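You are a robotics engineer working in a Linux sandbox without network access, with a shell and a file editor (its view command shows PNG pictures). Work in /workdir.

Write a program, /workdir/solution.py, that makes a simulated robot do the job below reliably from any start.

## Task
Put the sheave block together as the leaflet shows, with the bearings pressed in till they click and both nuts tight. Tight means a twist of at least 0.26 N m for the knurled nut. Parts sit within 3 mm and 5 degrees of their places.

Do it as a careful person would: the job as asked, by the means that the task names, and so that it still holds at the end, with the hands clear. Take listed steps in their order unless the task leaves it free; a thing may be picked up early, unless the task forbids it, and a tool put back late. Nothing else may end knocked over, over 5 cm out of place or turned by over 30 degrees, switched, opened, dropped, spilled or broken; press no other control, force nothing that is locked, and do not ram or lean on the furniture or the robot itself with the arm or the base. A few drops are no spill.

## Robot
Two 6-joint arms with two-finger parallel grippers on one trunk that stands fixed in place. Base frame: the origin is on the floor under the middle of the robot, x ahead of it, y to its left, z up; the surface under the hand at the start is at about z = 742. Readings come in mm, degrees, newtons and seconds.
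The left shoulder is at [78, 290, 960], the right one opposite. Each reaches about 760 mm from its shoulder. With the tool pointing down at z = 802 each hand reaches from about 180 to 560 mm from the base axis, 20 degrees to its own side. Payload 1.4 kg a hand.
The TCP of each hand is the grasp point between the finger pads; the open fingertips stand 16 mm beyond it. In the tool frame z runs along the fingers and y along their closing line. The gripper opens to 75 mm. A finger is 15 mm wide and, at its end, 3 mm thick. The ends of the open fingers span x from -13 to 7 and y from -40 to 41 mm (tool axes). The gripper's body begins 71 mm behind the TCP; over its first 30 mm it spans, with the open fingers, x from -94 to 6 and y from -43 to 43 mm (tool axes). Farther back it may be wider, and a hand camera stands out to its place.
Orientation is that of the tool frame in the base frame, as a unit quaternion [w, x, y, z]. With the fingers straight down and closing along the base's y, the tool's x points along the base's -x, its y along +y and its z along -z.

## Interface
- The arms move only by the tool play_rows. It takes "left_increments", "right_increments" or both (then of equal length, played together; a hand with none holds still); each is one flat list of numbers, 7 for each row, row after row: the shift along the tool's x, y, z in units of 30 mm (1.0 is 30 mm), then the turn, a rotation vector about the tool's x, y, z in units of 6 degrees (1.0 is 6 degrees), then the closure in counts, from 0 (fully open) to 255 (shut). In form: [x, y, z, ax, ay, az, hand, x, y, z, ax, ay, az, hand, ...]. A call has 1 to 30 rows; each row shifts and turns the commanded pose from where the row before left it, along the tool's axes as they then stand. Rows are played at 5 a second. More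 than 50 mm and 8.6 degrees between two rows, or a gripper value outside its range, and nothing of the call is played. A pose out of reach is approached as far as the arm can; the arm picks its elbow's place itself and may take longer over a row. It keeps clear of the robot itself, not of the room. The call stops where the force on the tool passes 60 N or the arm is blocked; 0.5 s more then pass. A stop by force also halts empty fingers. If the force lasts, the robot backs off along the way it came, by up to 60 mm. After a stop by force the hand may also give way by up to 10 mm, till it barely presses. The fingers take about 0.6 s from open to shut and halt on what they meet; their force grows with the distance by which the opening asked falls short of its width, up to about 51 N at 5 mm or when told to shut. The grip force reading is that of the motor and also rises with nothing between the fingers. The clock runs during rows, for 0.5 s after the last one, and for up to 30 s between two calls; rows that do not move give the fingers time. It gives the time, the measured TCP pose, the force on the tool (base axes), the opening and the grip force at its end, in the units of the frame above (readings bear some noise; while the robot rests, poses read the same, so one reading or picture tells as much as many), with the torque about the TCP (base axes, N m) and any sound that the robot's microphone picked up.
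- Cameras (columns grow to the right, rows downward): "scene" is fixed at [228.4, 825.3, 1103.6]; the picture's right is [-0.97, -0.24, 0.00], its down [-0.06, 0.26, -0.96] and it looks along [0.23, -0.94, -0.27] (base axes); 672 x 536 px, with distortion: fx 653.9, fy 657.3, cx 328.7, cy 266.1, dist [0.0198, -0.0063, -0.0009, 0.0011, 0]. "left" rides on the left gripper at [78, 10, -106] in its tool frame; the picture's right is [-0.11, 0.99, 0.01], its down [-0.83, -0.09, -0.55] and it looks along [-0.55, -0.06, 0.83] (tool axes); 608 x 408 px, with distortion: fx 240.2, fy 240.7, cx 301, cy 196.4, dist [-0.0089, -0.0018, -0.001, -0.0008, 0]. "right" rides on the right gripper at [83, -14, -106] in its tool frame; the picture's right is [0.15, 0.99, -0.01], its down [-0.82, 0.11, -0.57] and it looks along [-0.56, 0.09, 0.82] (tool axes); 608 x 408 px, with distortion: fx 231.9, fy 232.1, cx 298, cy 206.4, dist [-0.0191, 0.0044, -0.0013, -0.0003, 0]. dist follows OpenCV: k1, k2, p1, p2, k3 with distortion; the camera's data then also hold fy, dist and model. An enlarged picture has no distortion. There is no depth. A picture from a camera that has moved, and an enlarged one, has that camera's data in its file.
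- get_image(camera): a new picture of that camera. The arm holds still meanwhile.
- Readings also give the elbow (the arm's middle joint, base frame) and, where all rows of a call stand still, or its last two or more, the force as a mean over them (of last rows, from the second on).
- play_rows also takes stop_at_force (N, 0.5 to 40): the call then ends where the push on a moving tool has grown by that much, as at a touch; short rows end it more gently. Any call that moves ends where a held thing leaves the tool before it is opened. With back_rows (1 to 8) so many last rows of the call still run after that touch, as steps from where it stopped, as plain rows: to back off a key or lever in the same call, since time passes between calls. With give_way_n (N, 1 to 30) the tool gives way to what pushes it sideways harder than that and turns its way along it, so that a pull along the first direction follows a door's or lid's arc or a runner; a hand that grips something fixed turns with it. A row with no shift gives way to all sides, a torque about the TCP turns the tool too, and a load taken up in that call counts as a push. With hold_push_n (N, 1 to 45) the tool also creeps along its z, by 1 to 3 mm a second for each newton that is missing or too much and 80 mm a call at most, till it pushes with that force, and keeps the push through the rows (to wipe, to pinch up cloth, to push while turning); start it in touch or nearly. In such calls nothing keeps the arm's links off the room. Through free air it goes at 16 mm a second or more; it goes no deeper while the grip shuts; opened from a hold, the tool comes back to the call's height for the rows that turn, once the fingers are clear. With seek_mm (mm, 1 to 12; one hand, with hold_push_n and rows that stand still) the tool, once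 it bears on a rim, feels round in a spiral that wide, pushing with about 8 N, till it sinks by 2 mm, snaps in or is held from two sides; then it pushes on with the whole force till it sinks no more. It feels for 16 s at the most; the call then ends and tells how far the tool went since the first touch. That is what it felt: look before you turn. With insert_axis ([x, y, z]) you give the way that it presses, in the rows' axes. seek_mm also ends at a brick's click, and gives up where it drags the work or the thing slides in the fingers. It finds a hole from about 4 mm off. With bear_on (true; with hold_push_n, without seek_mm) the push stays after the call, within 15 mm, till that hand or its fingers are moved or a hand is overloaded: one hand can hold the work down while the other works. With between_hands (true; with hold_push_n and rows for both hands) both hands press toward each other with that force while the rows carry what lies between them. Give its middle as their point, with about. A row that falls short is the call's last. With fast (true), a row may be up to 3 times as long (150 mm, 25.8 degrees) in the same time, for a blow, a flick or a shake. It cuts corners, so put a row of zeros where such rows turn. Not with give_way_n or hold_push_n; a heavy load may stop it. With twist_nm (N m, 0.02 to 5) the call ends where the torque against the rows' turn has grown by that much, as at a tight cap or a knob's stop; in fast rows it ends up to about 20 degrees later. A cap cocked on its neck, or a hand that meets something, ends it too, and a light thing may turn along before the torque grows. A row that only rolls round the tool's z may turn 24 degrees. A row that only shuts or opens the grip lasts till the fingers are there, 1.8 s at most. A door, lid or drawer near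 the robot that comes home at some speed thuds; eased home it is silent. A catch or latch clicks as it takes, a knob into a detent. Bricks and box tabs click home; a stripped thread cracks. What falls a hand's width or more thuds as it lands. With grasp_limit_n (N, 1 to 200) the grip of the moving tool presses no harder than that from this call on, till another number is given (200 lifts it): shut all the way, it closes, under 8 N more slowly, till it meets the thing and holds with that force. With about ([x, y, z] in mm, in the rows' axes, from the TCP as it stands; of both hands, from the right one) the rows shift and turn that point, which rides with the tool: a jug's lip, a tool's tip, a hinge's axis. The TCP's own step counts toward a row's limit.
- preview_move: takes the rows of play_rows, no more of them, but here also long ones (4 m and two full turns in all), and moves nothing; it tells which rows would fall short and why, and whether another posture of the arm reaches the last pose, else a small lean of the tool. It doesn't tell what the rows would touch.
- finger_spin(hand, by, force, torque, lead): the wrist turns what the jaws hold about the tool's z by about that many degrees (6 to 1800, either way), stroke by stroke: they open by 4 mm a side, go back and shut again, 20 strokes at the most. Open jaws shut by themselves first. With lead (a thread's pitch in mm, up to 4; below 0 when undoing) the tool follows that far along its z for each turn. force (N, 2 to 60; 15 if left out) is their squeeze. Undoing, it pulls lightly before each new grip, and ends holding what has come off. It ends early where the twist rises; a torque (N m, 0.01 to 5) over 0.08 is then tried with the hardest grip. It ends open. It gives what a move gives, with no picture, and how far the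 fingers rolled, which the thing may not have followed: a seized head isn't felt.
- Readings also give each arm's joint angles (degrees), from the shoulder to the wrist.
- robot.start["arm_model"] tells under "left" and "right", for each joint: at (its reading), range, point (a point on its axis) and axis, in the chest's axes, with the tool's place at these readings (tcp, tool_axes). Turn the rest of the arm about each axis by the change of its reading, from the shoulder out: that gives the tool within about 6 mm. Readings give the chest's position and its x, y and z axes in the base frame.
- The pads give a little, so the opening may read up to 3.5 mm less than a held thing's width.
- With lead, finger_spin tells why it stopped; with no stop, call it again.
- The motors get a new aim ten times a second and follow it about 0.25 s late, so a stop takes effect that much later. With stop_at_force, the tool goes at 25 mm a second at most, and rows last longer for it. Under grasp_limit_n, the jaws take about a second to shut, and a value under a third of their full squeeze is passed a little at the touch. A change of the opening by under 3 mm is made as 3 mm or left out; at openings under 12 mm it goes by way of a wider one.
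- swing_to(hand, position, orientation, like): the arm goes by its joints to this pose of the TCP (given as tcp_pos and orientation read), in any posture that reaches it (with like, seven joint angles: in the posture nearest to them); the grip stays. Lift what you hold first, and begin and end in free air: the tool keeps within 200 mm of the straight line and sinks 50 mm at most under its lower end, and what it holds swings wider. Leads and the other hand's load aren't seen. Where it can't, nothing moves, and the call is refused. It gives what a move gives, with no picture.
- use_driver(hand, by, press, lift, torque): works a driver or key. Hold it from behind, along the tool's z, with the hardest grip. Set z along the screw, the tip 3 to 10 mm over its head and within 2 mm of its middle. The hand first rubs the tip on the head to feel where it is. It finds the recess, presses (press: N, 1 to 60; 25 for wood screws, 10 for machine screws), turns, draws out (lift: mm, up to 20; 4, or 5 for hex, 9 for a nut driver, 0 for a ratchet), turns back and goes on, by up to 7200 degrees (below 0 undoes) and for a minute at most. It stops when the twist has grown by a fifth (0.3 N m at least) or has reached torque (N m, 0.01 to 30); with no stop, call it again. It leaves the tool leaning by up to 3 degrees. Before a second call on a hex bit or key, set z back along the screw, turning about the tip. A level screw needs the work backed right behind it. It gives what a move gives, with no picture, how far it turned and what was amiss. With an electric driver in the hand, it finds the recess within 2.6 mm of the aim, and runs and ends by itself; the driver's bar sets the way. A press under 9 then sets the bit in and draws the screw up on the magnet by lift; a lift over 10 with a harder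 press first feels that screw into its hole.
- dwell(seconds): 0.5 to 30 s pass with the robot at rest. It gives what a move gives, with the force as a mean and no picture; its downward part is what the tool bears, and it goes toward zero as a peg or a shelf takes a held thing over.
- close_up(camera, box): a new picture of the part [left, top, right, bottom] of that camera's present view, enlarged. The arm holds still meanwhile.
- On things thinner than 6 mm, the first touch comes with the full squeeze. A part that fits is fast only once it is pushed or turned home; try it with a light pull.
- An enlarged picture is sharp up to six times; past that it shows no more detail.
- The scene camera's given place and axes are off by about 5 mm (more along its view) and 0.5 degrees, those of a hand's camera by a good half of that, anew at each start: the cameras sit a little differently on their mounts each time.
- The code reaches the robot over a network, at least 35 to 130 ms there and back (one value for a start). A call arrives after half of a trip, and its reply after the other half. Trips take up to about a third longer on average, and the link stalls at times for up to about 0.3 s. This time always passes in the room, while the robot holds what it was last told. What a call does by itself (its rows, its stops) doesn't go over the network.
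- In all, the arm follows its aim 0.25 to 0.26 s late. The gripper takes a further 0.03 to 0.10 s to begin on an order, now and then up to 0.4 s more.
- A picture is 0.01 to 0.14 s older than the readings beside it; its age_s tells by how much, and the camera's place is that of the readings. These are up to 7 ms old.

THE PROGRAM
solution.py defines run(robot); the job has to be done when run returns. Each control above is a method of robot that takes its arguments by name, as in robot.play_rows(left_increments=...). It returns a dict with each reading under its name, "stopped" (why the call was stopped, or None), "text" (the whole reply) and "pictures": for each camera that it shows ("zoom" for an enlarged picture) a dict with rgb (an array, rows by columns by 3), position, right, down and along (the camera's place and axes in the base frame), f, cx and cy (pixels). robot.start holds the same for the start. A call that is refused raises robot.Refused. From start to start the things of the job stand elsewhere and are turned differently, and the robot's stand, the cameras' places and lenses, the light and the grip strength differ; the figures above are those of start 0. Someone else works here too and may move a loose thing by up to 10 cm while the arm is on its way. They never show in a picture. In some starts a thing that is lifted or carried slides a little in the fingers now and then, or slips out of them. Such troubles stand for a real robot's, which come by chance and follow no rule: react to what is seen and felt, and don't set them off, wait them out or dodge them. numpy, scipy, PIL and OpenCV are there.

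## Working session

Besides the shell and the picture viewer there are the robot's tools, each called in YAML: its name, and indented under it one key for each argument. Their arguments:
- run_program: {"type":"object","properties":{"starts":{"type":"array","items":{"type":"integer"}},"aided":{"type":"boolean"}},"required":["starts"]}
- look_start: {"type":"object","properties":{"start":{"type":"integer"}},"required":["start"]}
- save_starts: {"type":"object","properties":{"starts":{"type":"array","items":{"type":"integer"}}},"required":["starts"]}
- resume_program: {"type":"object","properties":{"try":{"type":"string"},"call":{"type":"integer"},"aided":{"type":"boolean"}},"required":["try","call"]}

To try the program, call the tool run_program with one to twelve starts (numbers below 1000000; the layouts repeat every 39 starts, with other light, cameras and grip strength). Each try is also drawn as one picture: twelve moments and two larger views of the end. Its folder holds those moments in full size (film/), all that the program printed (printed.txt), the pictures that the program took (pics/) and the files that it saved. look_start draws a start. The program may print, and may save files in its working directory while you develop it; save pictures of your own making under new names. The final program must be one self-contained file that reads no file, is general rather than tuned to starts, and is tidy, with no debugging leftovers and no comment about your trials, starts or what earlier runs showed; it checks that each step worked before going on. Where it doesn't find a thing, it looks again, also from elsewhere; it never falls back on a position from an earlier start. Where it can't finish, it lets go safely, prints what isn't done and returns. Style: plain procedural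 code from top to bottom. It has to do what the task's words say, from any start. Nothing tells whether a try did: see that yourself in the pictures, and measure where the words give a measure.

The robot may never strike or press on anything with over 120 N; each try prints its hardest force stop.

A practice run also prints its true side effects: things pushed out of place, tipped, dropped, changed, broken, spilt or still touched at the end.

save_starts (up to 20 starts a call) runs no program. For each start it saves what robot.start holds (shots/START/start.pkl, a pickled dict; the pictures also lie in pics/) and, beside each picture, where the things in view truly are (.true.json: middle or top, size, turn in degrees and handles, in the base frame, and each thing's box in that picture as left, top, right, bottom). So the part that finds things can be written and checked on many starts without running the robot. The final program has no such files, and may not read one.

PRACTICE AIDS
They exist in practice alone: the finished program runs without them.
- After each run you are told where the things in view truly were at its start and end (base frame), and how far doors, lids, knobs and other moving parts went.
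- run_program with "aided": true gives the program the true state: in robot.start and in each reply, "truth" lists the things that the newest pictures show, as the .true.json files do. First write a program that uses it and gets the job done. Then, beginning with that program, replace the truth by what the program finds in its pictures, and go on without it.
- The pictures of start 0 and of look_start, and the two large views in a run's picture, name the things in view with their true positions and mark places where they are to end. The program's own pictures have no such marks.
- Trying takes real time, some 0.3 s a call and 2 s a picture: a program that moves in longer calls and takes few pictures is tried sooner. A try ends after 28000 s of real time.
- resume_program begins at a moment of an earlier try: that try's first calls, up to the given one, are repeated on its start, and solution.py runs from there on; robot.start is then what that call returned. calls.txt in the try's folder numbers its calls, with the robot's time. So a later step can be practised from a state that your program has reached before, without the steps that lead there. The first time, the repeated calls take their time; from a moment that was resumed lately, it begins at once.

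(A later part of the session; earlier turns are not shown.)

```bash
cd /workdir && cat src/15_parts.py src/20_pics.py
```

```text
# ---------------------------------------------------------------- the parts
# Posts on the wall plate: place along the plate, radius, height of the top.
AXLES = [(-54.0, 4.0, 72.5), (54.0, 4.0, 72.5)]
MIDDLE_POST = [(0.0, 4.0, 55.5)]
END_POSTS = [(-94.0, 3.0, 55.5), (94.0, 3.0, 55.5)]
POSTS = AXLES + MIDDLE_POST + END_POSTS
PLATE_THICKNESS = 6.0
THREAD_END = 54.0                           # a part can catch on the step there

# A shape stands on z = 0. Drums: x, y, radius, bottom, top. Rings (holes and marks): x, y,
# radius, z. Slabs: half length, half width, bottom, top.
SHAPES = {
    "plate": {"slabs": [(107.8, 41.8, 0, PLATE_THICKNESS)],
              "drums": [(x, 0, r, PLATE_THICKNESS, top - 1) for x, r, top in POSTS],
              "rings": [(x, y, 4.45, PLATE_THICKNESS) for x in (-92, 92) for y in (-29, 29)]},
    "cover": {"slabs": [(106, 17, 0, 4)], "rings": [(x, 0, r + 0.3, 4) for x, r, _ in POSTS]},
    "spacer": {"drums": [(0, 0, 9, 0.35, 9.65)], "rings": [(0, 0, 4.3, 10)]},
    "sheave": {"drums": [(0, 0, 28.85, 0.2, 2.1), (0, 0, 28.85, 15.9, 17.8)], "rings": [(0, 0, 11.05, 18)],
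               "cores": [(0, 0, 24, 0, 18)]},
    "bearing": {"drums": [(0, 0, 11, 0.9, 10.5), (0, 0, 13, 10.5, 12), (0, 0, 7, 12, 16)],
                "rings": [(0, 0, 4.15, 16), (0, 0, 10.8, 12)]},
    "pillar": {"drums": [(0, 0, 9, 0.3, 44.7)], "rings": [(0, 0, 4.2, 45)]},
    "roller": {"drums": [(0, 0, 6.93, 0.3, 44.7)], "rings": [(0, 0, 3.3, 45)]},
    "washer": {"drums": [(0, 0, 12, 0, 3)], "rings": [(0, 0, 4.15, 3)]},
    "nut": {"drums": [(0, 0, 16, 0, 14)], "rings": [(0, 0, 4.15, 14)]},
}
# How a part is held: its width between the pads, and the pinch's height over its foot.
GRIPS = {"spacer": (18, 8.5), "sheave": (58, 14), "bearing": (26, 11), "pillar": (18, 38),
         "roller": (14, 38), "cover": (34, 3), "washer": (24, 3), "nut": (32, 9), "post": (8, 24)}

# The leaflet's steps: the kind of part, its posts, and the height of its foot when it is home.
STEPS = [("spacer", AXLES, 6), ("sheave", AXLES, 16), ("bearing", AXLES, 25), ("spacer", AXLES, 41),
         ("pillar", MIDDLE_POST, 6), ("roller", END_POSTS, 6), ("cover", MIDDLE_POST, 51),
         ("washer", AXLES, 55), ("nut", AXLES, 58)]
RELEASE = {"bearing": 7, "washer": 4, "nut": 6}     # let go this far over the seat; others 1
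SLACK = {"bearing": 4.0}                    # it may be seen this far over the seat; others 2.5
LONGEST_LEAD = 185.0                        # of the command over the tool; more counts as blocked
EASY_REACH, LONGEST_SLIDE = 545.0, 42.0     # a plate that lies farther off is drawn in by this
NUT_TWIST = 0.52                            # N m as read; about 0.1 of it is the joints' friction
NUT_OPENING = 52.0
MAP_CORNER, MAP_SIZE = np.array([170.0, -960.0]), np.array([720.0, 1920.0])    # where parts are sought
CARRY_HEIGHT = 88.0                         # of a carried part's foot, over the table
TILTS = np.array([14, 20, 7, 26, 0, 31, 36, 40, 44, 47, 52]) * DEG     # of the hand, the best first


# ---------------------------------------------------------------- pictures
def project(view, points):
    local = apply(invert(view["camera"]), points)
    return view["f"] * local[..., :2] / np.maximum(local[..., 2:], 1.0) + view["centre"]


def scale_of(view, pose):
    """Pixels for each mm at this pose."""
    return view["f"] / max(apply(invert(view["camera"]), pose[:3, 3])[2], 50)


def take_picture(job, arm, box=None):
    """A picture of the hand's camera, free of distortion; with a box, that part enlarged."""
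    if box is None:
        picture = job["robot"].get_image(camera=arm["name"])["pictures"][arm["name"]]
    else:
        reply = job["robot"].close_up(camera=arm["name"], box=[float(side) for side in box])
        picture = reply["pictures"]["zoom"]
    f, cx, cy = picture["f"], picture["cx"] - 0.5, picture["cy"] - 0.5
    rgb, filled = picture["rgb"], np.full(picture["rgb"].shape[:2], 255, np.uint8)
    if box is None and picture.get("dist") is not None:
        lenses = [np.array([[f, 0, cx], [0, fy, cy], [0, 0, 1]]) for fy in (picture["fy"], f)]
        rgb, filled = (cv2.undistort(image, lenses[0], np.array(picture["dist"], float), None, lenses[1])
                       for image in (rgb, filled))
    view = {"rgb": rgb, "filled": filled // 255, "f": f, "centre": np.array([cx, cy]),
            "arm": arm, "q": arm["q"], "play": arm["play"], "gap": arm["gap"]}
    view["n"] = getattr(job["robot"], "n", 0)  #D
    place_view(view)
    return view


def place_view(view):
    """Works out where the camera stood and which pixels the hand leaves free."""
    arm, free = view["arm"], view["filled"].copy()
    view["tool"] = true_pose(arm, view["q"], view["play"], arm["errors"])
    view["camera"] = view["tool"] @ camera_mount(arm)
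    for corners in hand_hulls(view["gap"]):
        pixels = project(view, apply(view["tool"], corners))
        cv2.fillConvexPoly(free, cv2.convexHull(np.round(pixels).astype(np.int32)), 0)
    margin = 3 + 2 * int(view["f"] * arm["blur"])
    view["free"] = cv2.erode(free, np.ones((margin, margin), np.uint8))


def wide_view(arm, tool):
    """What the hand's camera would take in with the tool at this pose."""
    return dict(arm["lens"], camera=tool @ camera_mount(arm))


def zoom_on(job, arm, points, margin):
    """An enlarged picture that holds these points with a margin (mm) round them."""
    wide = wide_view(arm, tool_pose(arm))
    points = np.atleast_2d(points)
    pixels, size = np.clip(project(wide, points), 0, wide["size"]), wide["size"]
    pad = margin * wide["f"] / np.linalg.norm(points - wide["camera"][:3, 3], axis=1).mean()
    half = size * np.clip(np.max((np.ptp(pixels, axis=0) + 2 * pad) / size), 1 / 6, 0.8) / 2
    middle = np.clip((pixels.min(axis=0) + pixels.max(axis=0)) / 2, half, size - half)
    return take_picture(job, arm, np.r_[middle - half, middle + half])
```

```bash
cd /workdir && cat src/30_edges.py src/40_calib.py src/45_find.py src/46_detect.py
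```

```text
# ---------------------------------------------------------------- fitting shapes to edges
def line_samples(start, end, spacing):
    start, end = np.array(start, float), np.array(end, float)
    count = int(np.linalg.norm(end - start) / spacing)
    points = start + (np.arange(count)[:, None] + 0.5) / max(count, 1) * (end - start)
    return np.c_[points, np.tile(unit(end - start), (count, 1))]


def ring_samples(x, y, radius, z, spacing):
    angles = np.linspace(0, 2 * np.pi, max(10, int(2 * np.pi * radius / spacing)), endpoint=False)
    c, s = np.cos(angles), np.sin(angles)
    return np.c_[x + radius * c, y + radius * s, z + 0 * c, -s, c, 0 * c]


def shape_edges(shape, eye, spacing):
    """Points on a shape's edges and outlines as seen from `eye`, each with the edge's direction."""
    samples = [ring_samples(*ring, spacing) for ring in shape.get("rings", [])]
    samples += [line_samples(*ends, spacing) for ends in shape.get("lines", [])]
    for x, y, radius, bottom, top in shape.get("drums", []):
        samples += [ring_samples(x, y, radius, z, spacing) for z in (bottom, top)]
        toward = np.arctan2(eye[1] - y, eye[0] - x)
        spread = np.arccos(min(1.0, radius / (np.hypot(eye[0] - x, eye[1] - y) + 1e-9)))
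        for angle in (toward - spread, toward + spread):
            side = x + radius * np.cos(angle), y + radius * np.sin(angle)
            samples.append(line_samples((*side, bottom), (*side, top), spacing))
    for x, y, bottom, top in shape.get("slabs", []):
        corners = [(x, y), (-x, y), (-x, -y), (x, -y)]
        samples += [line_samples((*corners[k - 1], z), (*corners[k], z), 2 * spacing)
                    for k in range(4) for z in (bottom, top)]
    return np.vstack(samples)


def hidden_by(thing, starts, ends, margin):
    """Whether each straight line passes through the thing, grown by `margin`."""
    local, shape = invert(thing["pose"]), thing["shape"]
    starts = apply(local, starts)
    rays = apply(local, ends) - starts + 1e-9

    def within(axis, low, high):
        limits = (np.array([[low - margin], [high + margin]]) - starts[:, axis]) / rays[:, axis]
        return np.sort(limits, axis=0)

    spans = [[within(0, -x, x), within(1, -y, y), within(2, bottom, top)]
             for x, y, bottom, top in shape.get("slabs", [])]
    square = np.sum(rays[:, :2] ** 2, axis=1)
    for x, y, radius, bottom, top in shape.get("drums", []) + shape.get("cores", []):
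        offset = starts[:, :2] - (x, y)
        nearest = -np.sum(offset * rays[:, :2], axis=1) / square
        depth = nearest**2 - (np.sum(offset**2, axis=1) - (radius + margin) ** 2) / square
        spans.append([nearest + np.outer([-1, 1], np.sqrt(np.maximum(depth, 0))), within(2, bottom, top)])
    hidden = np.zeros(len(starts), bool)
    for span in map(np.array, spans):
        hidden |= np.maximum(span[:, 0].max(axis=0), 0) < np.minimum(span[:, 1].min(axis=0), 1)
    return hidden


def in_picture(view, pixels, border=4):
    height, width = view["free"].shape
    x, y = np.moveaxis(np.round(pixels).astype(int), -1, 0)
    inside = (x >= border) & (y >= border) & (x < width - border) & (y < height - border)
    return inside & (view["free"][y.clip(0, height - 1), x.clip(0, width - 1)] > 0)


def seen_edges(view, thing, pose, others):
    """The thing's visible edges at this pose: pixels, normals, and how they move with the pose."""
    eye, axes = view["camera"][:3, 3], view["camera"][:3, :3]
    samples = shape_edges(thing["shape"], apply(invert(pose), eye), 4 / scale_of(view, pose))
    points = apply(pose, samples[:, :3])
    shown = in_picture(view, project(view, points)) & ((points - eye) @ axes[:, 2] > 20)
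    shown &= ~hidden_by(dict(thing, pose=pose), points, eye, -0.1)
    for other in others:
        if other is not thing:
            shown &= ~hidden_by(other, points, eye, 0.8)
    points, along = points[shown], samples[shown, 3:] @ pose[:3, :3].T
    local = (points - eye) @ axes
    flow = axes.T[:2] - (local[:, :2] / local[:, 2:])[:, :, None] * axes[:, 2]
    flow *= (view["f"] / local[:, 2])[:, None, None]
    normals = unit(np.einsum("nij,nj->ni", flow, along))[:, ::-1] * (1, -1)
    flow = np.concatenate([flow, np.cross((points - pose[:3, 3])[:, None], flow)], axis=2)
    return project(view, points), normals, flow @ np.kron(np.eye(2), pose[:3, :3])


def edge_field(rgb, blur, faint=0.012):
    """Edges as complex numbers: twice the angle of their normal, and a size of up to 1."""
    smooth = cv2.GaussianBlur(np.log(rgb.astype(np.float32) + 25), (0, 0), blur)
    gradient = (cv2.Sobel(smooth, -1, 1, 0) + 1j * cv2.Sobel(smooth, -1, 0, 1)) * (blur / 8)
    return np.mean(gradient**2, axis=2) / (np.mean(np.abs(gradient) ** 2, axis=2) + faint**2)


def search_pose(views, thing, others, changes, grain):
    """The best of these small changes of the thing's pose, which lie about `grain` mm apart."""
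    scores = np.zeros(len(changes))
    for view in views:
        pixels, normals, flow = seen_edges(view, thing, thing["pose"], others)
        keep = slice(None, None, 1 + len(pixels) // 300)
        blur = max(1.0, 0.35 * grain * scale_of(view, thing["pose"]))
        field = edge_field(view["rgb"], blur) * view["free"]
        field = np.pad(field[1:-1, 1:-1], 1)
        x, y = np.moveaxis(pixels[keep, :, None] + 0.5 + flow[keep] @ changes.T, 1, 0).astype(int)
        found = field[y.clip(0, field.shape[0] - 1), x.clip(0, field.shape[1] - 1)]
        scores += np.real((normals[keep] @ (1, -1j)) ** 2 @ found)
    return thing["pose"] @ small_pose(changes[np.argmax(scores)])


def grid(*spans):
    """All combinations of values; each span is (reach, step), or 0 for no change."""
    axes = [np.arange(-int(s[0] / s[1]), int(s[0] / s[1]) + 1) * s[1] if s else [0.0] for s in spans]
    return np.stack(np.meshgrid(*axes, indexing="ij"), axis=-1).reshape(-1, len(spans))


def nearest_edges(view, pixels, normals, reach):
    """How far along each normal the picture has an edge, and how clear it is, from 0 to 1."""
    if "smooth" not in view:
        view["smooth"] = cv2.GaussianBlur(view["rgb"].astype(np.float32), (0, 0), 0.7)
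    steps = np.arange(-int(2 * reach) - 2, int(2 * reach) + 3)
    spots = pixels[:, None] + steps[:, None] * normals[:, None]
    sideways = (normals[:, ::-1] * (1, -1))[:, None]
    strips = [cv2.remap(view["smooth"], (spots + side * sideways).astype(np.float32), None,
                        cv2.INTER_LINEAR, borderMode=cv2.BORDER_REPLICATE) for side in (-1.5, 0, 1.5)]
    mean = sum(strips) / 3
    across = np.linalg.norm(mean[:, 2:] - mean[:, :-2], axis=2) / 2
    along = np.linalg.norm(strips[2] - strips[0], axis=2)[:, 2:-2] / 3
    left, peak, right = across[:, :-2], across[:, 1:-1], across[:, 2:]
    faint = 0.025 * (mean[:, 2:-2].mean(axis=2) + 25)
    clear = peak**2 / (peak**2 + 4 * along**2 + faint**2) * (peak >= left) * (peak > right)
    offsets = steps[2:-2] + np.clip(0.5 * (right - left) / (2 * peak - left - right + 1e-6), -1, 1)
    best = np.arange(len(pixels)), np.argmax(clear * peak**0.3 * np.exp(-0.5 * (offsets / reach) ** 2), 1)
    return offsets[best], clear[best]


def refine_pose(views, thing, others, pose, spread, reaches=(3, 2, 1.5, 1, 1)):
    """Fits the pose to the edges, within about `spread` of the one that the thing is thought to have.

    Gives the pose, the share of its edges that were found, and the inverse of its covariance.
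    """
    trust, share = np.diag(np.asarray(spread, float) ** -2), 0.0
    certainty = trust
    for reach in reaches:
        offsets, clear, slopes = np.zeros(0), np.zeros(0), np.zeros((0, 6))
        for view in views:
            pixels, normals, flow = seen_edges(view, thing, pose, others)
            if len(pixels):
                coarse = max(1.0, 0.2 * scale_of(view, pose))
                found = nearest_edges(view, pixels, normals, reach * coarse)
                offsets, clear = np.r_[offsets, found[0] / coarse], np.r_[clear, found[1]]
                slopes = np.vstack([slopes, np.einsum("ni,nij->nj", normals, flow) / coarse])
        gone, step = six_of(invert(thing["pose"]) @ pose), np.zeros(6)
        for _ in range(4):
            fit = clear / (1 + ((offsets - slopes @ step) / reach) ** 2) ** 2
            certainty = (slopes.T * fit) @ slopes / EDGE_NOISE**2 + trust
            step = np.linalg.solve(certainty, (slopes.T * fit) @ offsets / EDGE_NOISE**2 - trust @ gone)
        pose = pose @ small_pose(step)
        share = np.sum(clear * (np.abs(offsets - slopes @ step) < 1.3)) / max(len(clear), 25)
    return pose, share, certainty


# ---------------------------------------------------------------- calibration
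def find_fingertips(arm, views):
    """Finds how the camera sits on the hand, from pictures of the open fingers on varied grounds."""
    view = dict(views[0], rgb=np.uint8(np.mean([v["rgb"] for v in views], axis=0)),
                free=views[0]["filled"])
    outline = ([(back, 0, z) for z, back, _ in FINGER[3::-1]] + [(FINGER_FRONT, 0, FINGER[0][0])]
               + [(FINGER_FRONT, thick, z) for z, _, thick in FINGER[:3]])
    lines = [[(x, side * (view["gap"] / 2 + y), z) for x, y, z in ends]
             for side in (-1, 1) for ends in zip(outline, outline[1:])]
    fingers = {"shape": {"lines": lines}, "pose": view["tool"]}
    pose = search_pose([view], fingers, [], grid((14, 0.5), (10, 0.5), 0, 0, 0, 0), 1.5)
    pose, share, certainty = refine_pose([view], fingers, [], pose, ERROR_SPREAD[MOUNT_ERRORS],
                                         (8, 6, 4, 3, 2, 1.5, 1, 1))
    if share < 0.5:
        raise Trouble(f"the {arm['name']} camera does not show the fingertips")

    def mount_error(change):
        return six_of(invert(arm["mount"]) @ invert(pose @ small_pose(change)) @ view["camera"])

    found = mount_error(np.zeros(6))
    back = np.linalg.inv([(mount_error(nudge) - found) / 1e-4 for nudge in np.eye(6) * 1e-4])
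    arm["errors"][MOUNT_ERRORS] = arm["prior"][0][MOUNT_ERRORS] = found
    arm["prior"][1][MOUNT_ERRORS, MOUNT_ERRORS] = back @ certainty @ back.T
    arm["blur"] = 0.004


def features(view):
    """Rays to the picture's keypoints, in the camera's frame, and their descriptors."""
    if "features" not in view:
        grey = cv2.cvtColor(view["rgb"], cv2.COLOR_RGB2GRAY)
        mask = cv2.erode(view["free"], np.ones((9, 9), np.uint8))
        points, words = cv2.SIFT_create(1000, contrastThreshold=0.025).detectAndCompute(grey, mask)
        pixels = np.array([point.pt for point in points]).reshape(-1, 2) - 0.25
        rays = np.c_[(pixels - view["centre"]) / view["f"], np.ones(len(pixels))]
        words = np.zeros((0, 128), np.float32) if words is None else words
        view["features"] = rays, unit(np.sqrt(words)).astype(np.float32)
    return view["features"]


def match_views(first, second):
    """Pairs of rays that point at the same spots from two places."""
    (rays_a, words_a), (rays_b, words_b) = features(first), features(second)
    if min(len(rays_a), len(rays_b)) < 20:
        return (), ()
    likeness = words_a @ words_b.T
    rows, best = np.arange(len(likeness)), likeness.argmax(axis=1)
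    mutual, top = likeness.argmax(axis=0)[best] == rows, likeness[rows, best].copy()
    likeness[rows, best] = 0
    clear = mutual & (1 - top < 0.6 * (1 - likeness.max(axis=1)))
    if clear.sum() < 15:
        return (), ()
    a, b = rays_a[clear], rays_b[best[clear]]
    _, good = cv2.findEssentialMat(a[:, :2], b[:, :2], np.eye(3), cv2.RANSAC, 0.99,
                                   1.2 / min(first["f"], second["f"]), 200)
    if good is None or good.sum() < 12:
        return (), ()
    chosen = np.flatnonzero(good)
    chosen = chosen[::1 + len(chosen) // 60]
    return unit(a[chosen]), unit(b[chosen])


def ray_misses(cameras_a, rays_a, cameras_b, rays_b, heights):
    """The angles by which pairs of rays fail to meet, and to meet at their known heights."""
    a = np.einsum("nij,nj->ni", cameras_a[:, :3, :3], rays_a)
    b = np.einsum("nij,nj->ni", cameras_b[:, :3, :3], rays_b)
    eye_a, eye_b = cameras_a[:, :3, 3], cameras_b[:, :3, 3]
    plane_a, plane_b = np.cross(unit(eye_b - eye_a), a), np.cross(unit(eye_b - eye_a), b)
    gaps = np.sum(plane_a * b, axis=1) / np.sqrt(np.sum(plane_a**2 + plane_b**2, axis=1))
    far_a, far_b = (heights - eye_a[:, 2]) / a[:, 2], (heights - eye_b[:, 2]) / b[:, 2]
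    apart = eye_a + far_a[:, None] * a - eye_b - far_b[:, None] * b
    apart = np.sum(apart * unit(np.cross(plane_a, UP)), axis=1)
    return np.where(np.isnan(heights), gaps, apart / np.hypot(far_a / a[:, 2], far_b / b[:, 2]))


def link_views(job, view):
    """Adds a wide picture, and what it has in common with the earlier ones, to the calibration."""
    for other in job["stations"]:
        apart = np.linalg.norm(view["camera"][:3, 3] - other["camera"][:3, 3])
        for a, b in zip(*(match_views(view, other) if apart > 30 else ((), ()))):
            job["links"].append([len(job["stations"]), other["station"], *a, *b, np.nan])
    view["station"] = len(job["stations"])
    job["stations"].append(view)


def calibrate(job, more_links=()):
    """Finds the errors of both arms, and the table's height, such that all the linked rays meet.

    A link holds two stations, a ray from each, and the spot's height over the table, if known.
    """
    views, links = job["stations"], np.array([*job["links"], *more_links])
    if len(links) < 200:
        raise Trouble("the pictures have too little in common to calibrate the arms")
    i, j, a, b = links[:, 0].astype(int), links[:, 1].astype(int), links[:, 2:5], links[:, 5:8]
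    shared, rows = 2 * len(ERROR_MEAN) + 1, np.arange(len(links))

    def cameras_at(values):
        errors = dict(zip(("left", "right"), values[1:shared].reshape(2, -1)))
        return np.array([true_pose(v["arm"], v["q"], v["play"], errors[v["arm"]["name"]])
                         @ v["arm"]["mount"] @ small_pose(errors[v["arm"]["name"]][MOUNT_ERRORS])
                         @ small_pose(stray) for v, stray in zip(views, values[shared:].reshape(-1, 6))])

    strays = np.tile(CAMERA_STRAY, len(views))
    values = np.hstack([job["table"], *(arm["errors"] for arm in job["arms"]), 0 * strays])
    mean = np.hstack([job["table"], *(arm["prior"][0] for arm in job["arms"]), 0 * strays])
    trust = block_diag(0.01, *(arm["prior"][1] for arm in job["arms"]), np.diag(strays**-2))
    for noise in (0.03, 0.02, 0.01, 0.005, 0.003, 0.002, 0.001, 0.001, 0.001):
        cameras, heights = cameras_at(values), values[0] + links[:, 8]
        misses = ray_misses(cameras[i], a, cameras[j], b, heights)
        slopes = np.zeros((len(links), len(values)))
        for k, nudge in enumerate(np.eye(shared, len(values)) * 1e-5):
            moved = cameras_at(values + nudge)
            slopes[:, k] = ray_misses(moved[i], a, moved[j], b, heights + nudge[0]) - misses
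        for k, nudge in enumerate(np.eye(6) * 1e-5, shared):
            moved = cameras @ small_pose(nudge)
            slopes[rows, k + 6 * i] = ray_misses(moved[i], a, cameras[j], b, heights) - misses
            slopes[rows, k + 6 * j] = ray_misses(cameras[i], a, moved[j], b, heights) - misses
        slopes /= 1e-5
        weighted = slopes.T / (noise**2 + misses**2)
        values -= np.linalg.solve(weighted @ slopes + trust, weighted @ misses + trust @ (values - mean))
    if np.median(np.abs(misses)) > 0.15 * DEG:
        raise Trouble("the pictures do not agree with the arms' readings")
    job["table"] = values[0]
    for arm, errors in zip(job["arms"], values[1:shared].reshape(2, -1)):
        arm["errors"] = errors
    for view in views + job["views"]:
        place_view(view)
    return misses, values[shared:].reshape(-1, 6)


# ---------------------------------------------------------------- finding the parts
def height_of(thing):
    return max(solid[-1] for key in ("drums", "slabs", "rings") for solid in thing["shape"].get(key, []))


def outline_of(thing):
    return apply(thing["pose"], shape_edges(thing["shape"], (0, 999, 0), 4)[:, :3])


def views_of(views, thing):
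    """The pictures that show the thing best, one from each station."""
    place, best = thing["pose"][:3, 3], {}
    for view in sorted(views, key=lambda v: np.linalg.norm(project(v, place) - v["free"].shape[::-1] / np.array(2))):
        if np.linalg.norm(view["camera"][:3, 3] - place) < 700 and in_picture(view, project(view, place), 15):
            best.setdefault(view["station"], view)
    return list(best.values())


def part_links(job, things):
    """Links for the calibration, from the tops of round parts whose height over the table is known."""
    links = []
    for thing in things:
        rays = []
        for view in views_of(job["views"], thing) if "slabs" not in thing["shape"] else []:
            pose, share, _ = refine_pose([view], thing, things, thing["pose"], [3, 3] + [1e-4] * 4)
            if share > 0.55:
                rays.append((view["station"], unit(apply(invert(view["camera"]) @ pose, height_of(thing) * UP))))
        links += [[i, j, *a, *b, height] for (i, a), (j, b) in combinations(rays, 2)
                  for height in (np.nan, thing["rest"] + height_of(thing))]
    return links


def top_view(views, level, step):
    """The edges in one station's pictures as if they lay at this height, and how well each spot is seen."""
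    size = tuple(np.int32(MAP_SIZE / step).tolist())
    field, seen = np.zeros(size[::-1], np.complex64), np.zeros(size[::-1], np.float32)
    for view in views:
        lens = np.array([[view["f"], 0, view["centre"][0]], [0, view["f"], view["centre"][1]], [0, 0, 1]])
        plane = np.array([[step, 0, MAP_CORNER[0]], [0, step, MAP_CORNER[1]], [0, 0, level], [0, 0, 1]])
        warp = lens @ invert(view["camera"])[:3] @ plane
        rgb, free = (cv2.warpPerspective(image, warp, size, flags=cv2.INTER_LINEAR | cv2.WARP_INVERSE_MAP)
                     for image in (view["rgb"], view["free"]))
        rows, columns = np.ogrid[:size[1], :size[0]]
        free = cv2.erode(free, np.ones((7, 7), np.uint8)) * (warp[2, 0] * columns + warp[2, 1] * rows + warp[2, 2] > 0)
        x, y, width, height = cv2.boundingRect(free)
        box = np.s_[y:y + height, x:x + width]
        if width:
            field[box] += edge_field(rgb[box], 0.9) * free[box]
            seen[box] += free[box]
    eye = (views[0]["camera"][:3, 3] - (*MAP_CORNER, level)) / step
    weight = (seen > 0) * eye[2] ** 2 / (eye[2] ** 2 + (columns - eye[0]) ** 2 + (rows - eye[1]) ** 2)
    field *= weight / np.maximum(seen, 1)
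    return {"image": np.dstack([field.real, field.imag, weight]).astype(np.float32), "eye": eye,
            "level": level, "step": step}


def edges_at(top_views, level):
    """The edges on which the stations agree at this height, as two planes."""
    total = 0
    for top in top_views:
        scale = 1 - (level - top["level"]) / top["step"] / top["eye"][2]
        warp = np.c_[scale * np.eye(2), (1 - scale) * top["eye"][:2]]
        total = total + cv2.warpAffine(top["image"], warp, top["image"].shape[1::-1])
    return [total[..., k] / (total[..., 2] + 0.3) for k in (0, 1)]


def outline_scores(edges, samples, step):
    """How well an outline, given as points with directions, fits the edges at each spot."""
    cells = np.round(samples[:, :2] / step).astype(int)
    half = abs(cells).max(axis=0)
    kernel = np.zeros(2 * half[::-1] + 1, np.complex64)
    np.add.at(kernel, tuple((cells + half).T[::-1]), -(unit(samples[:, 3:5]) @ (1, 1j)) ** 2 / len(samples))
    return sum(cv2.filter2D(plane, -1, part.copy()) for plane, part in zip(edges, (kernel.real, kernel.imag)))


def guess_places(job, top_views, kind, feet, count):
    """The likeliest poses of a part of this kind that stands at one of these heights."""
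    step, samples = top_views[0]["step"], shape_edges(SHAPES[kind], (0, 999, 0), 0.5)
    top = PLATE_THICKNESS if kind == "plate" else samples[:, 2].max()
    samples = samples[(abs(samples[:, 2] - top) < (4.5 if kind == "bearing" else 1)) & (samples[:, 5] == 0)]
    options, best, chosen = [], -1.0, 0
    for foot in feet:
        edges = edges_at(top_views, foot + np.median(samples[:, 2]))
        for yaw in np.arange(0, 180, 2.5 if "slabs" in SHAPES[kind] else 180) * DEG:
            scores = outline_scores(edges, samples @ np.kron(np.eye(2), turn("z", -yaw)), step)
            best, chosen = np.maximum(best, scores), np.where(scores > best, np.int16(len(options)), chosen)
            options.append((foot, yaw))
    rows, columns = np.nonzero((best == cv2.dilate(best, np.ones((15, 15), np.uint8))) & (best > 0.05))
    places = MAP_CORNER + step * np.c_[columns, rows]
    near = np.min([np.linalg.norm(places - arm["base"][:2], axis=1) for arm in job["arms"]], axis=0) < 700
    guesses = []
    for k in np.argsort(-best[rows, columns] * near)[:count]:
        foot, yaw = options[chosen[rows[k], columns[k]]]
        guesses.append({"kind": kind, "shape": SHAPES[kind], "score": best[rows[k], columns[k]],
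                        "pose": make_pose((*places[k], foot), turn("z", yaw))})
    return guesses


def colour_of(views, thing):
    """The colour of the thing's top, beside its first hole."""
    x, y, radius, z = thing["shape"]["rings"][0]
    points = apply(thing["pose"], ring_samples(x, y, 1.6 * radius, z, 2)[:, :3])
    colours = [np.zeros((1, 3))]
    for view in views:
        pixels = project(view, points)
        colours.append(view["rgb"][tuple(np.int32(pixels[in_picture(view, pixels)] + 0.5).T[::-1])])
    return np.median(np.vstack(colours), axis=0)
```

```bash
cd /workdir && cat src/50_plan.py src/55_look.py src/60_hands.py
```

```text
# ---------------------------------------------------------------- choosing how to hold a part
def obstacles(job, place, but):
    """Points on all that stands near this place, but for one thing."""
    points = np.vstack([job["clutter"]] + [outline_of(thing) for thing in job["things"] if thing is not but])
    return points[np.linalg.norm(points[:, :2] - place[:2], axis=1) < 260]


def clearance(job, arm, tool, gaps, points):
    """The hand's distance from these points, while the opening goes from one gap to the other."""
    x, y, z = apply(invert(tool), points).T
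    levels, backs, thicks = np.array(FINGER[::-1]).T
    eye = arm["mount"][:3, 3]
    outside = np.array([
        [np.maximum(0.75 * (np.interp(z, levels, backs) - x), x - FINGER_FRONT),
         np.maximum(gaps[0] / 2 - abs(y), abs(y) - gaps[1] / 2 - np.interp(z, levels, thicks)),
         np.maximum(z - levels[-1], levels[0] - z)],
        [abs(x + 44) - 54, abs(y) - 47, abs(z + 95) - 38],
        [np.hypot(x + 44, y) - 80, -99 + 0 * y, abs(z + 180) - 55],
        [abs(x - eye[0] / 2) - eye[0] / 2, abs(y - eye[1]) - 12, abs(z - eye[2] + 10) - 15],
        [np.sqrt((x - eye[0] - 6) ** 2 + (y - eye[1]) ** 2 + (z - eye[2] + 10) ** 2) - 25,
         -99 + 0 * y, -99 + 0 * y]])
    distances = np.linalg.norm(np.maximum(outside, 0), axis=1) + np.minimum(outside.max(axis=1), 0)
    return distances.min(initial=apply(tool, eye)[2] - 25 - job["table"])


def opening_for(thing):
    return min(GRIPS[thing["kind"]][0] + 12, FULL_GAP - 2)


def grip_pose(thing, pose, heading, tilt, along=0.0):
    return hand_pose(apply(pose, [along, 0, GRIPS[thing["kind"]][1]]), heading, tilt)


def best_heading(job, arm, thing, pose, tilt, along, points, fine):
    """The cost of the best way to hold the thing at this pose with this tilt, and its heading.

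    Fine work needs a well bent elbow, and room to come straight down.
    """
    bearing, best = bearing_from(arm, pose[:3, 3]), (np.inf, 0.0)
    headings = bearing + np.arange(-100, 101, 10) * DEG
    if thing["kind"] == "cover":
        headings = wrap(yaw_of(pose) + np.array([0, np.pi]))
    for heading in headings[np.argsort(abs(headings - bearing))]:
        tool = grip_pose(thing, pose, heading, tilt, along)
        above = shifted(tool, (job["table"] + CARRY_HEIGHT - pose[2, 3]) * UP)
        bend = elbow_at(arm, above if fine else tool) / DEG - (35 if fine else 20)
        cost = 0.5 * abs(heading - bearing) + 3 * np.exp(-bend / 13)
        if bend < 0 or cost > best[0]:
            continue
        above = within_reach(arm, above)
        room = min(joint_room(arm, tool), joint_room(arm, above))
        cost += 3 * np.exp(-room / (5 * DEG))
        if room > 0 and cost < best[0]:
            gaps = max(GRIPS[thing["kind"]][0], 14), opening_for(thing)
            free = min(clearance(job, arm, at, gaps, points) for at in (tool, above))
            if free > 1:
                best = min(best, (cost + 10 * np.exp(-free / 3), heading))
    return best


def plan_carry(job, thing, goal):
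    """The cheapest way to take the thing from where it is to the goal with one hand."""
    here, there = (obstacles(job, pose[:3, 3], thing) for pose in (thing["pose"], goal))
    best = {"cost": np.inf}
    for arm, tilt, along in product(job["arms"], TILTS, (0, -15, 15, -27, 27)):
        cost = ((tilt - TILTS[0]) / (16 * DEG)) ** 2 + abs(along) / 15
        if cost < best["cost"] and (thing["kind"] == "cover" or not along):
            take = best_heading(job, arm, thing, thing["pose"], tilt, along, here, False)
            put = best_heading(job, arm, thing, goal, tilt, along, there, True) if take[0] < 99 else take
            if cost + take[0] + put[0] < best["cost"]:
                best = {"cost": cost + take[0] + put[0], "arm": arm, "tilt": tilt,
                        "along": along, "take": take[1], "put": put[1], "thing": thing}
    return best


def plan_step(job, kind, posts, seat):
    """Which part goes on which post next, so that the other post is left an easy part too."""
    things = [thing for thing in job["things"] if thing["kind"] == kind]
    if not things:
        raise Trouble(f"no loose {kind} is to be seen")
    plans = [dict(plan_carry(job, thing, job["plate"]["pose"] @ make_pose((post[0], 0, seat))),
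                  thing=thing, post=post) for thing in things for post in posts]

    def both(plan):
        rest = [min(other["cost"], 20) for other in plans
                if other["thing"] is not plan["thing"] and other["post"] != plan["post"]]
        return 1.1 * min(plan["cost"], 20) + min(rest, default=0)

    return min(plans, key=both)


def plan_relay(job, thing, goal):
    """The best way to a free spot from which the thing can be taken on to its goal."""
    best = {"cost": np.inf}
    for spot in job["spots"]:
        pose = make_pose(spot, thing["pose"][:3, :3])
        near = np.linalg.norm((obstacles(job, spot, thing) - spot)[:, :2], axis=1).min(initial=99)
        if near > GRIPS[thing["kind"]][0] / 2 + 8 and np.linalg.norm(spot - thing["pose"][:3, 3]) > 20:
            onward = plan_carry(job, dict(thing, pose=pose), goal)["cost"]
            plan = plan_carry(job, thing, pose) if onward < best["cost"] else best
            if plan["cost"] + onward < best["cost"]:
                best = dict(plan, cost=plan["cost"] + onward, spot=pose)
    return best


def plan_stroke(job, nut):
    """The arm, the tilt and the headings of the longest stroke that turns this nut."""
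    points, best = obstacles(job, nut["pose"][:3, 3], nut), {"length": 0}
    for arm in job["arms"]:
        for rank, tilt in enumerate(TILTS):
            stroke = []
            for heading in bearing_from(arm, nut["pose"][:3, 3]) + np.arange(88, -89, -8) * DEG:
                tool = grip_pose(nut, nut["pose"], heading, tilt)
                free = (min(joint_room(arm, tool), joint_room(arm, shifted(tool, 30 * UP))) > 3 * DEG
                        and clearance(job, arm, tool, (GRIPS["nut"][0], NUT_OPENING), points) > 2)
                stroke = stroke + [heading] if free else []
                if len(stroke) > 3 and len(stroke) - 0.4 * rank > best["length"]:
                    best = {"length": len(stroke) - 0.4 * rank, "arm": arm, "tilt": tilt, "headings": stroke}
    if not best["length"]:
        raise Trouble("no hand can turn the nut")
    return best["arm"], best["tilt"], best["headings"]


# ---------------------------------------------------------------- looking closely
def look_at(job, arm, thing, reach):
    """Finds a thing that stands within `reach` of its place; tells whether it was there."""
    view = zoom_on(job, arm, outline_of(thing), reach + 4)
    turns = (reach / 100, 0.012) if "slabs" in thing["shape"] else 0
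    pose = search_pose([view], thing, job["things"], grid((reach, 1), (reach, 1), 0, 0, 0, turns), 1.2)
    lean = (0.4 if turns else 0.1) * DEG
    pose, share, _ = refine_pose([view], thing, job["things"], pose, [20, 20, 0.7, lean, lean, 0.2],
                                 (5, 3, 2, 1.5, 1, 1))
    trace("look", job, view, thing, pose, share)  #D
    if share > 0.45:
        thing["pose"] = pose
    return share > 0.45


def must_see(job, arm, thing):
    if not (look_at(job, arm, thing, 5) or look_at(job, arm, thing, 12)):
        thing["lost"] = True
        raise Trouble(f"the {thing['kind']} is not where it was")


def look_at_held(job, arm):
    """Finds how the held part sits between the fingers."""
    thing = arm["held"]
    if not holds(arm):
        raise Trouble(f"the {thing['kind']} has left the fingers")
    view = zoom_on(job, arm, outline_of(thing), 8)
    pose = search_pose([view], thing, job["things"], grid((4, 0.5), (1, 0.5), 0, 0, 0, 0), 0.8)
    pose, share, _ = refine_pose([view], thing, job["things"], pose, [3, 1, 0.7, 0.3 * DEG, 2 * DEG, 0.01],
                                 (3, 2, 1.5, 1, 1))
    trace("held", job, view, thing, pose, share)  #D
    if share < 0.4:
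        raise Trouble(f"the {thing['kind']} does not sit in the fingers as it was taken")
    thing["pose"], arm["hold"] = pose, invert(tool_pose(arm)) @ pose


def height_on_post(job, arm, thing, x, heights):
    """The height of a part's foot on its post, which is near one of these heights."""
    must_see(job, arm, job["plate"])
    guesses = [dict(thing, pose=job["plate"]["pose"] @ make_pose((x, 0, height))) for height in heights]
    view = zoom_on(job, arm, np.vstack([outline_of(guess) for guess in guesses]), 8)
    others, fits = [other for other in job["things"] if other is not thing], []
    for guess in guesses:
        pose = search_pose([view], guess, others, grid((1, 0.5), (1, 0.5), (4, 0.5), 0, 0, 0), 0.8)
        fits.append(refine_pose([view], guess, others, pose, [0.4, 0.4, 5, DEG, DEG, 0.01]))
        trace("seat", job, view, guess, *fits[-1][:2])  #D
    pose, share, _ = max(fits, key=lambda fit: fit[1])
    if share < 0.4:
        thing["lost"] = True
        raise Trouble(f"the {thing['kind']} is not on its post")
    height = apply(invert(job["plate"]["pose"]), pose[:3, 3])[2]
    thing["pose"] = job["plate"]["pose"] @ make_pose((x, 0, height))
    return height


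# ---------------------------------------------------------------- handling
def holds(arm):
    return arm["held"] is not None and -4 < arm["gap"] - GRIPS[arm["held"]["kind"]][0] < 2


def raised(job, arm, tool):
    """The pose at or over this one where the hand and its load pass over all the parts."""
    lowest = (tool @ arm["hold"])[2, 3] if arm["held"] else apply(tool, PINCH)[2] - 8
    return within_reach(arm, shifted(tool, max(job["table"] + CARRY_HEIGHT - lowest, 0) * UP))


def around_shoulder(arm, bearing, reach, height, tilt, roll=0.0):
    spot = arm["base"] * (1, 1, 0) + (reach * np.cos(bearing), reach * np.sin(bearing), height)
    return hand_pose(spot, bearing + roll, tilt)


def route(job, arm, start, end):
    """The corners of a way between two raised poses: straight, or else round by the arm's middle reach."""
    bearing = np.mean([bearing_from(arm, pose[:3, 3]) for pose in (start, end)])
    height, tilt = max(start[2, 3], end[2, 3]), hand_angles(end)[1]

    def margin(corners):
        poses = [pose for ends in zip(corners, corners[1:]) for pose in line(*ends, 30)]
        return min(min(clearance(job, arm, pose, (0, FULL_GAP), job["clutter"]),
                       20 + 5 * joint_room(arm, pose) / DEG) for pose in poses)

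    ways = [[start, around_shoulder(arm, bearing, reach, height, tilt), end] for reach in (400, 350, 300)]
    enough = min(19, margin([start, start]) - 1, margin([end, end]) - 1)
    return [start, end] if margin([start, end]) > enough else max(ways, key=margin)


def park(job, arm):
    if not arm["parked"]:
        start = raised(job, arm, tool_pose(arm))
        drawn_in = around_shoulder(arm, bearing_from(arm, start[:3, 3]), 280, 1020, 15 * DEG)
        move(job, arm, *route(job, arm, start, drawn_in),
             around_shoulder(arm, arm["side"] * 50 * DEG, 250, 1050, 20 * DEG), step=40)
        arm["parked"] = True


def travel(job, arm, goal):
    for other in job["arms"]:
        if other is not arm:
            park(job, other)
    arm["parked"] = False
    move(job, arm, *route(job, arm, raised(job, arm, tool_pose(arm)), raised(job, arm, goal)))
    steady(job, arm)
    if raised(job, arm, goal)[2, 3] > goal[2, 3] + 7:
        move(job, arm, goal, step=10)


def settle_at(job, arm, goal):
    for _ in range(3):
        move(job, arm, goal, step=8)
        miss = apply(tool_pose(arm), PINCH) - apply(goal, PINCH)
        trace("settle", turn("z", -hand_angles(goal)[0]) @ miss)  #D
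        if np.all(abs(miss) < 1.5):
            break


def grasp(job, plan):
    arm, thing = plan["arm"], plan["thing"]
    settle_at(job, arm, grip_pose(thing, thing["pose"], plan["take"], plan["tilt"], plan["along"]))
    set_grip(job, arm, 0, grasp_limit_n=200 if thing["kind"] == "cover" else 25)
    trace("shut", arm["gap"], job["reply"][arm["name"] + "_gripper_force"])  #D
    pose = thing["pose"] if thing["kind"] == "cover" else make_pose(thing["pose"][:3, 3], turn("z", plan["take"]))
    arm["held"], arm["hold"], arm["source"] = thing, invert(tool_pose(arm)) @ pose, pose
    arm["hold"][1, 3] = 0
    if not holds(arm):
        raise Trouble(f"the fingers closed to {arm['gap']} mm on the {thing['kind']}")


def pick(job, plan):
    arm, thing = plan["arm"], plan["thing"]

    def above():
        grip = grip_pose(thing, thing["pose"], plan["take"], plan["tilt"], plan["along"])
        return within_reach(arm, shifted(grip, (height_of(thing) - GRIPS[thing["kind"]][1] + 14) * UP))

    arm["grip"] = FULL_GAP
    travel(job, arm, raised(job, arm, above()))
    must_see(job, arm, thing)
    arm["grip"] = opening_for(thing)
    move(job, arm, above(), step=15)
    must_see(job, arm, thing)
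    grasp(job, plan)
    if thing["rest"] == 0:
        job["spots"].append(arm["source"][:3, 3])
    move(job, arm, raised(job, arm, tool_pose(arm)), step=15)
    look_at_held(job, arm)


def let_go(job, arm, gap):
    arm["held"] = None
    play(job, arm, [arm["q"]] * 3, [arm["grip"], gap, gap])
    move(job, arm, raised(job, arm, tool_pose(arm)), step=15)


def put_down(job, arm, pose):
    thing = arm["held"]
    travel(job, arm, shifted(pose, 15 * UP) @ invert(arm["hold"]))
    peck(job, arm, pose @ invert(arm["hold"]), 8, 4)
    let_go(job, arm, opening_for(thing))
    thing["pose"], thing["rest"] = pose, thing["rest"] * (pose[2, 3] > job["table"] + 5)


# ---------------------------------------------------------------- putting a part on its post
def tool_over(job, plan, height):
    """The tool's pose with the held part's foot at this height over its post."""
    arm, plate = plan["arm"], job["plate"]["pose"]
    yaw = plan["put"] - yaw_of(plate)
    if arm["held"]["kind"] == "cover":
        yaw = np.pi * round((yaw + (arm["hold"][1, 1] < 0) * np.pi) / np.pi)
    return plate @ make_pose((plan["post"][0], 0, height), turn("z", yaw)) @ invert(arm["hold"])


def held_offset(job, plan):
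    """Where the held part's foot is, from the foot of its post."""
    return plan["thing"]["pose"][:3, 3] - apply(job["plate"]["pose"], (plan["post"][0], 0, 0))


def peck(job, arm, tool, rise, depth):
    """Comes straight down through this pose, with every joint already on its way when it gets there."""
    poses = [shifted(tool, height * UP) for height in np.linspace(rise, -depth, 1 + round((rise + depth) / 2.5))]
    way = np.where(joints_for(arm, poses[-1]) - joints_for(arm, poses[0]) > -0.1 * DEG, 1.0, -1.0)
    aims = [joints_for(arm, pose, way) + way * arm["lag"] for pose in poses]
    swing(job, arm, aims[0] - way * (2 * arm["lag"] + 0.5 * DEG))
    play(job, arm, aims[:1] + aims)


def wiggle(job, arm):
    """Stirs a part that has caught on its post, while bearing down a little."""
    tool = tool_pose(arm)
    poses = [shifted(tool, turn("z", 2.6 * k) @ (2.5, 0, -0.7 * k)) @ make_pose(0, turn("z", (-1) ** k * 0.7 * DEG))
             for k in range(10) for _ in range(2)]
    play(job, arm, lead(arm, poses + [shifted(tool, -6 * UP)])[0])


def miss_on_post(job, plan, top):
    """How far the held part, which rests on a post, is seen to stand off it: a shift and a turn."""
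    arm, thing = plan["arm"], plan["thing"]
    look_at(job, arm, job["plate"], 4)
    look_at_held(job, arm)
    miss = held_offset(job, plan) - top * UP
    ray = thing["pose"][:3, 3] - (tool_pose(arm) @ camera_mount(arm))[:3, 3]
    yaw = wrap(yaw_of(thing["pose"]) - yaw_of(job["plate"]["pose"]), np.pi) * (thing["kind"] == "cover")
    return (miss - ray * np.clip(miss[2], -1, 1) / ray[2]) * (1, 1, 0), yaw


def thread_on(job, plan, floor):
    """Brings the held part over its post, and lowers it to `floor` or till it catches."""
    arm, thing = plan["arm"], plan["thing"]
    top = (AXLES[0] if thing["kind"] == "cover" else plan["post"])[2]
    frame = turn("z", -bearing_from(arm, job["plate"]["pose"][:3, 3]))  #D
    if thing["kind"] == "cover":            # from right over the posts it would hide them
        across = job["plate"]["pose"][:3, 1]
        travel(job, arm, shifted(tool_over(job, plan, top + 16), -35 * across * np.sign(across[0])))
        must_see(job, arm, job["plate"])
        move(job, arm, tool_over(job, plan, top + 12), step=10)
        look_at(job, arm, job["plate"], 3)
    else:
        travel(job, arm, tool_over(job, plan, top + 12))
        must_see(job, arm, job["plate"])
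    look_at_held(job, arm)
    goal = tool_over(job, plan, top) @ arm["hold"]
    for count in range(14):
        if elbow_at(arm, shifted(goal, 8 * UP) @ invert(arm["hold"])) < 30 * DEG:
            raise Trouble(f"the {thing['kind']} sits askew in the fingers")
        peck(job, arm, goal @ invert(arm["hold"]), 8, 10)
        trace("peck", frame @ held_offset(job, plan) - top * UP, frame @ job["reply"][arm["name"] + "_ft_force"])  #D
        if held_offset(job, plan)[2] < top - 5 and np.linalg.norm(held_offset(job, plan)[:2]) < 4.5:
            break
        miss, yaw = miss_on_post(job, plan, top)
        trace("miss", frame @ miss, yaw / DEG, frame @ held_offset(job, plan) - top * UP)  #D
        wish = turn("z", 2.4 * count) @ (0.12 * count, 0, 0)
        goal = make_pose(goal[:3, 3] + 0.8 * (wish - miss), turn("z", -0.8 * yaw) @ goal[:3, :3])
    else:
        raise Trouble(f"the {thing['kind']} does not go onto its post")
    bias = np.clip(held_offset(job, plan), -1.5, 1.5) * (0.6, 0.6, 0)
    for level in [THREAD_END - 10] * (floor < THREAD_END - 10 < top - 20) + [floor]:
        move(job, arm, shifted(tool_over(job, plan, level), bias), step=6)
        trace("lower", level, frame @ held_offset(job, plan), frame @ job["reply"][arm["name"] + "_ft_force"])  #D
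        if held_offset(job, plan)[2] > level + 5:
            break


def build_in(job, thing, x, height):
    """Makes a part that is home a piece of the wall plate's shape."""
    shape = dict(job["plate"]["shape"])
    for key, solids in thing["shape"].items():
        shift = {"slabs": (0, 0, height, height), "rings": (x, 0, 0, height)}.get(key, (x, 0, 0, height, height))
        shape[key] = shape.get(key, []) + [tuple(np.add(solid, shift)) for solid in solids]
    job["plate"]["shape"] = shape
    job["things"] = [other for other in job["things"] if other is not thing]


def ease_down(job, plan, seat):
    """Sees that a part has slid down to its seat; while it has not, stirs it and lifts it by turns."""
    arm, thing, x = plan["arm"], plan["thing"], plan["post"][0]
    for count in range(10):
        last = held_offset(job, plan)[2]
        height = height_on_post(job, arm, thing, x, [seat, last] if last > seat + 3 else [seat])
        if height < seat + SLACK.get(thing["kind"], 2.2):
            return
        settle_at(job, arm, grip_pose(thing, thing["pose"], plan["put"], plan["tilt"], plan["along"]))
        set_grip(job, arm, GRIPS[thing["kind"]][0] - 5, grasp_limit_n=25)
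        if count % 2:
            move(job, arm, shifted(tool_pose(arm), turn("z", 1.2 * count) @ (1.5, 0, 7)), step=3)
        else:
            wiggle(job, arm)
        let_go(job, arm, opening_for(thing))
    raise Trouble(f"the {thing['kind']} does not slide down its post")
```

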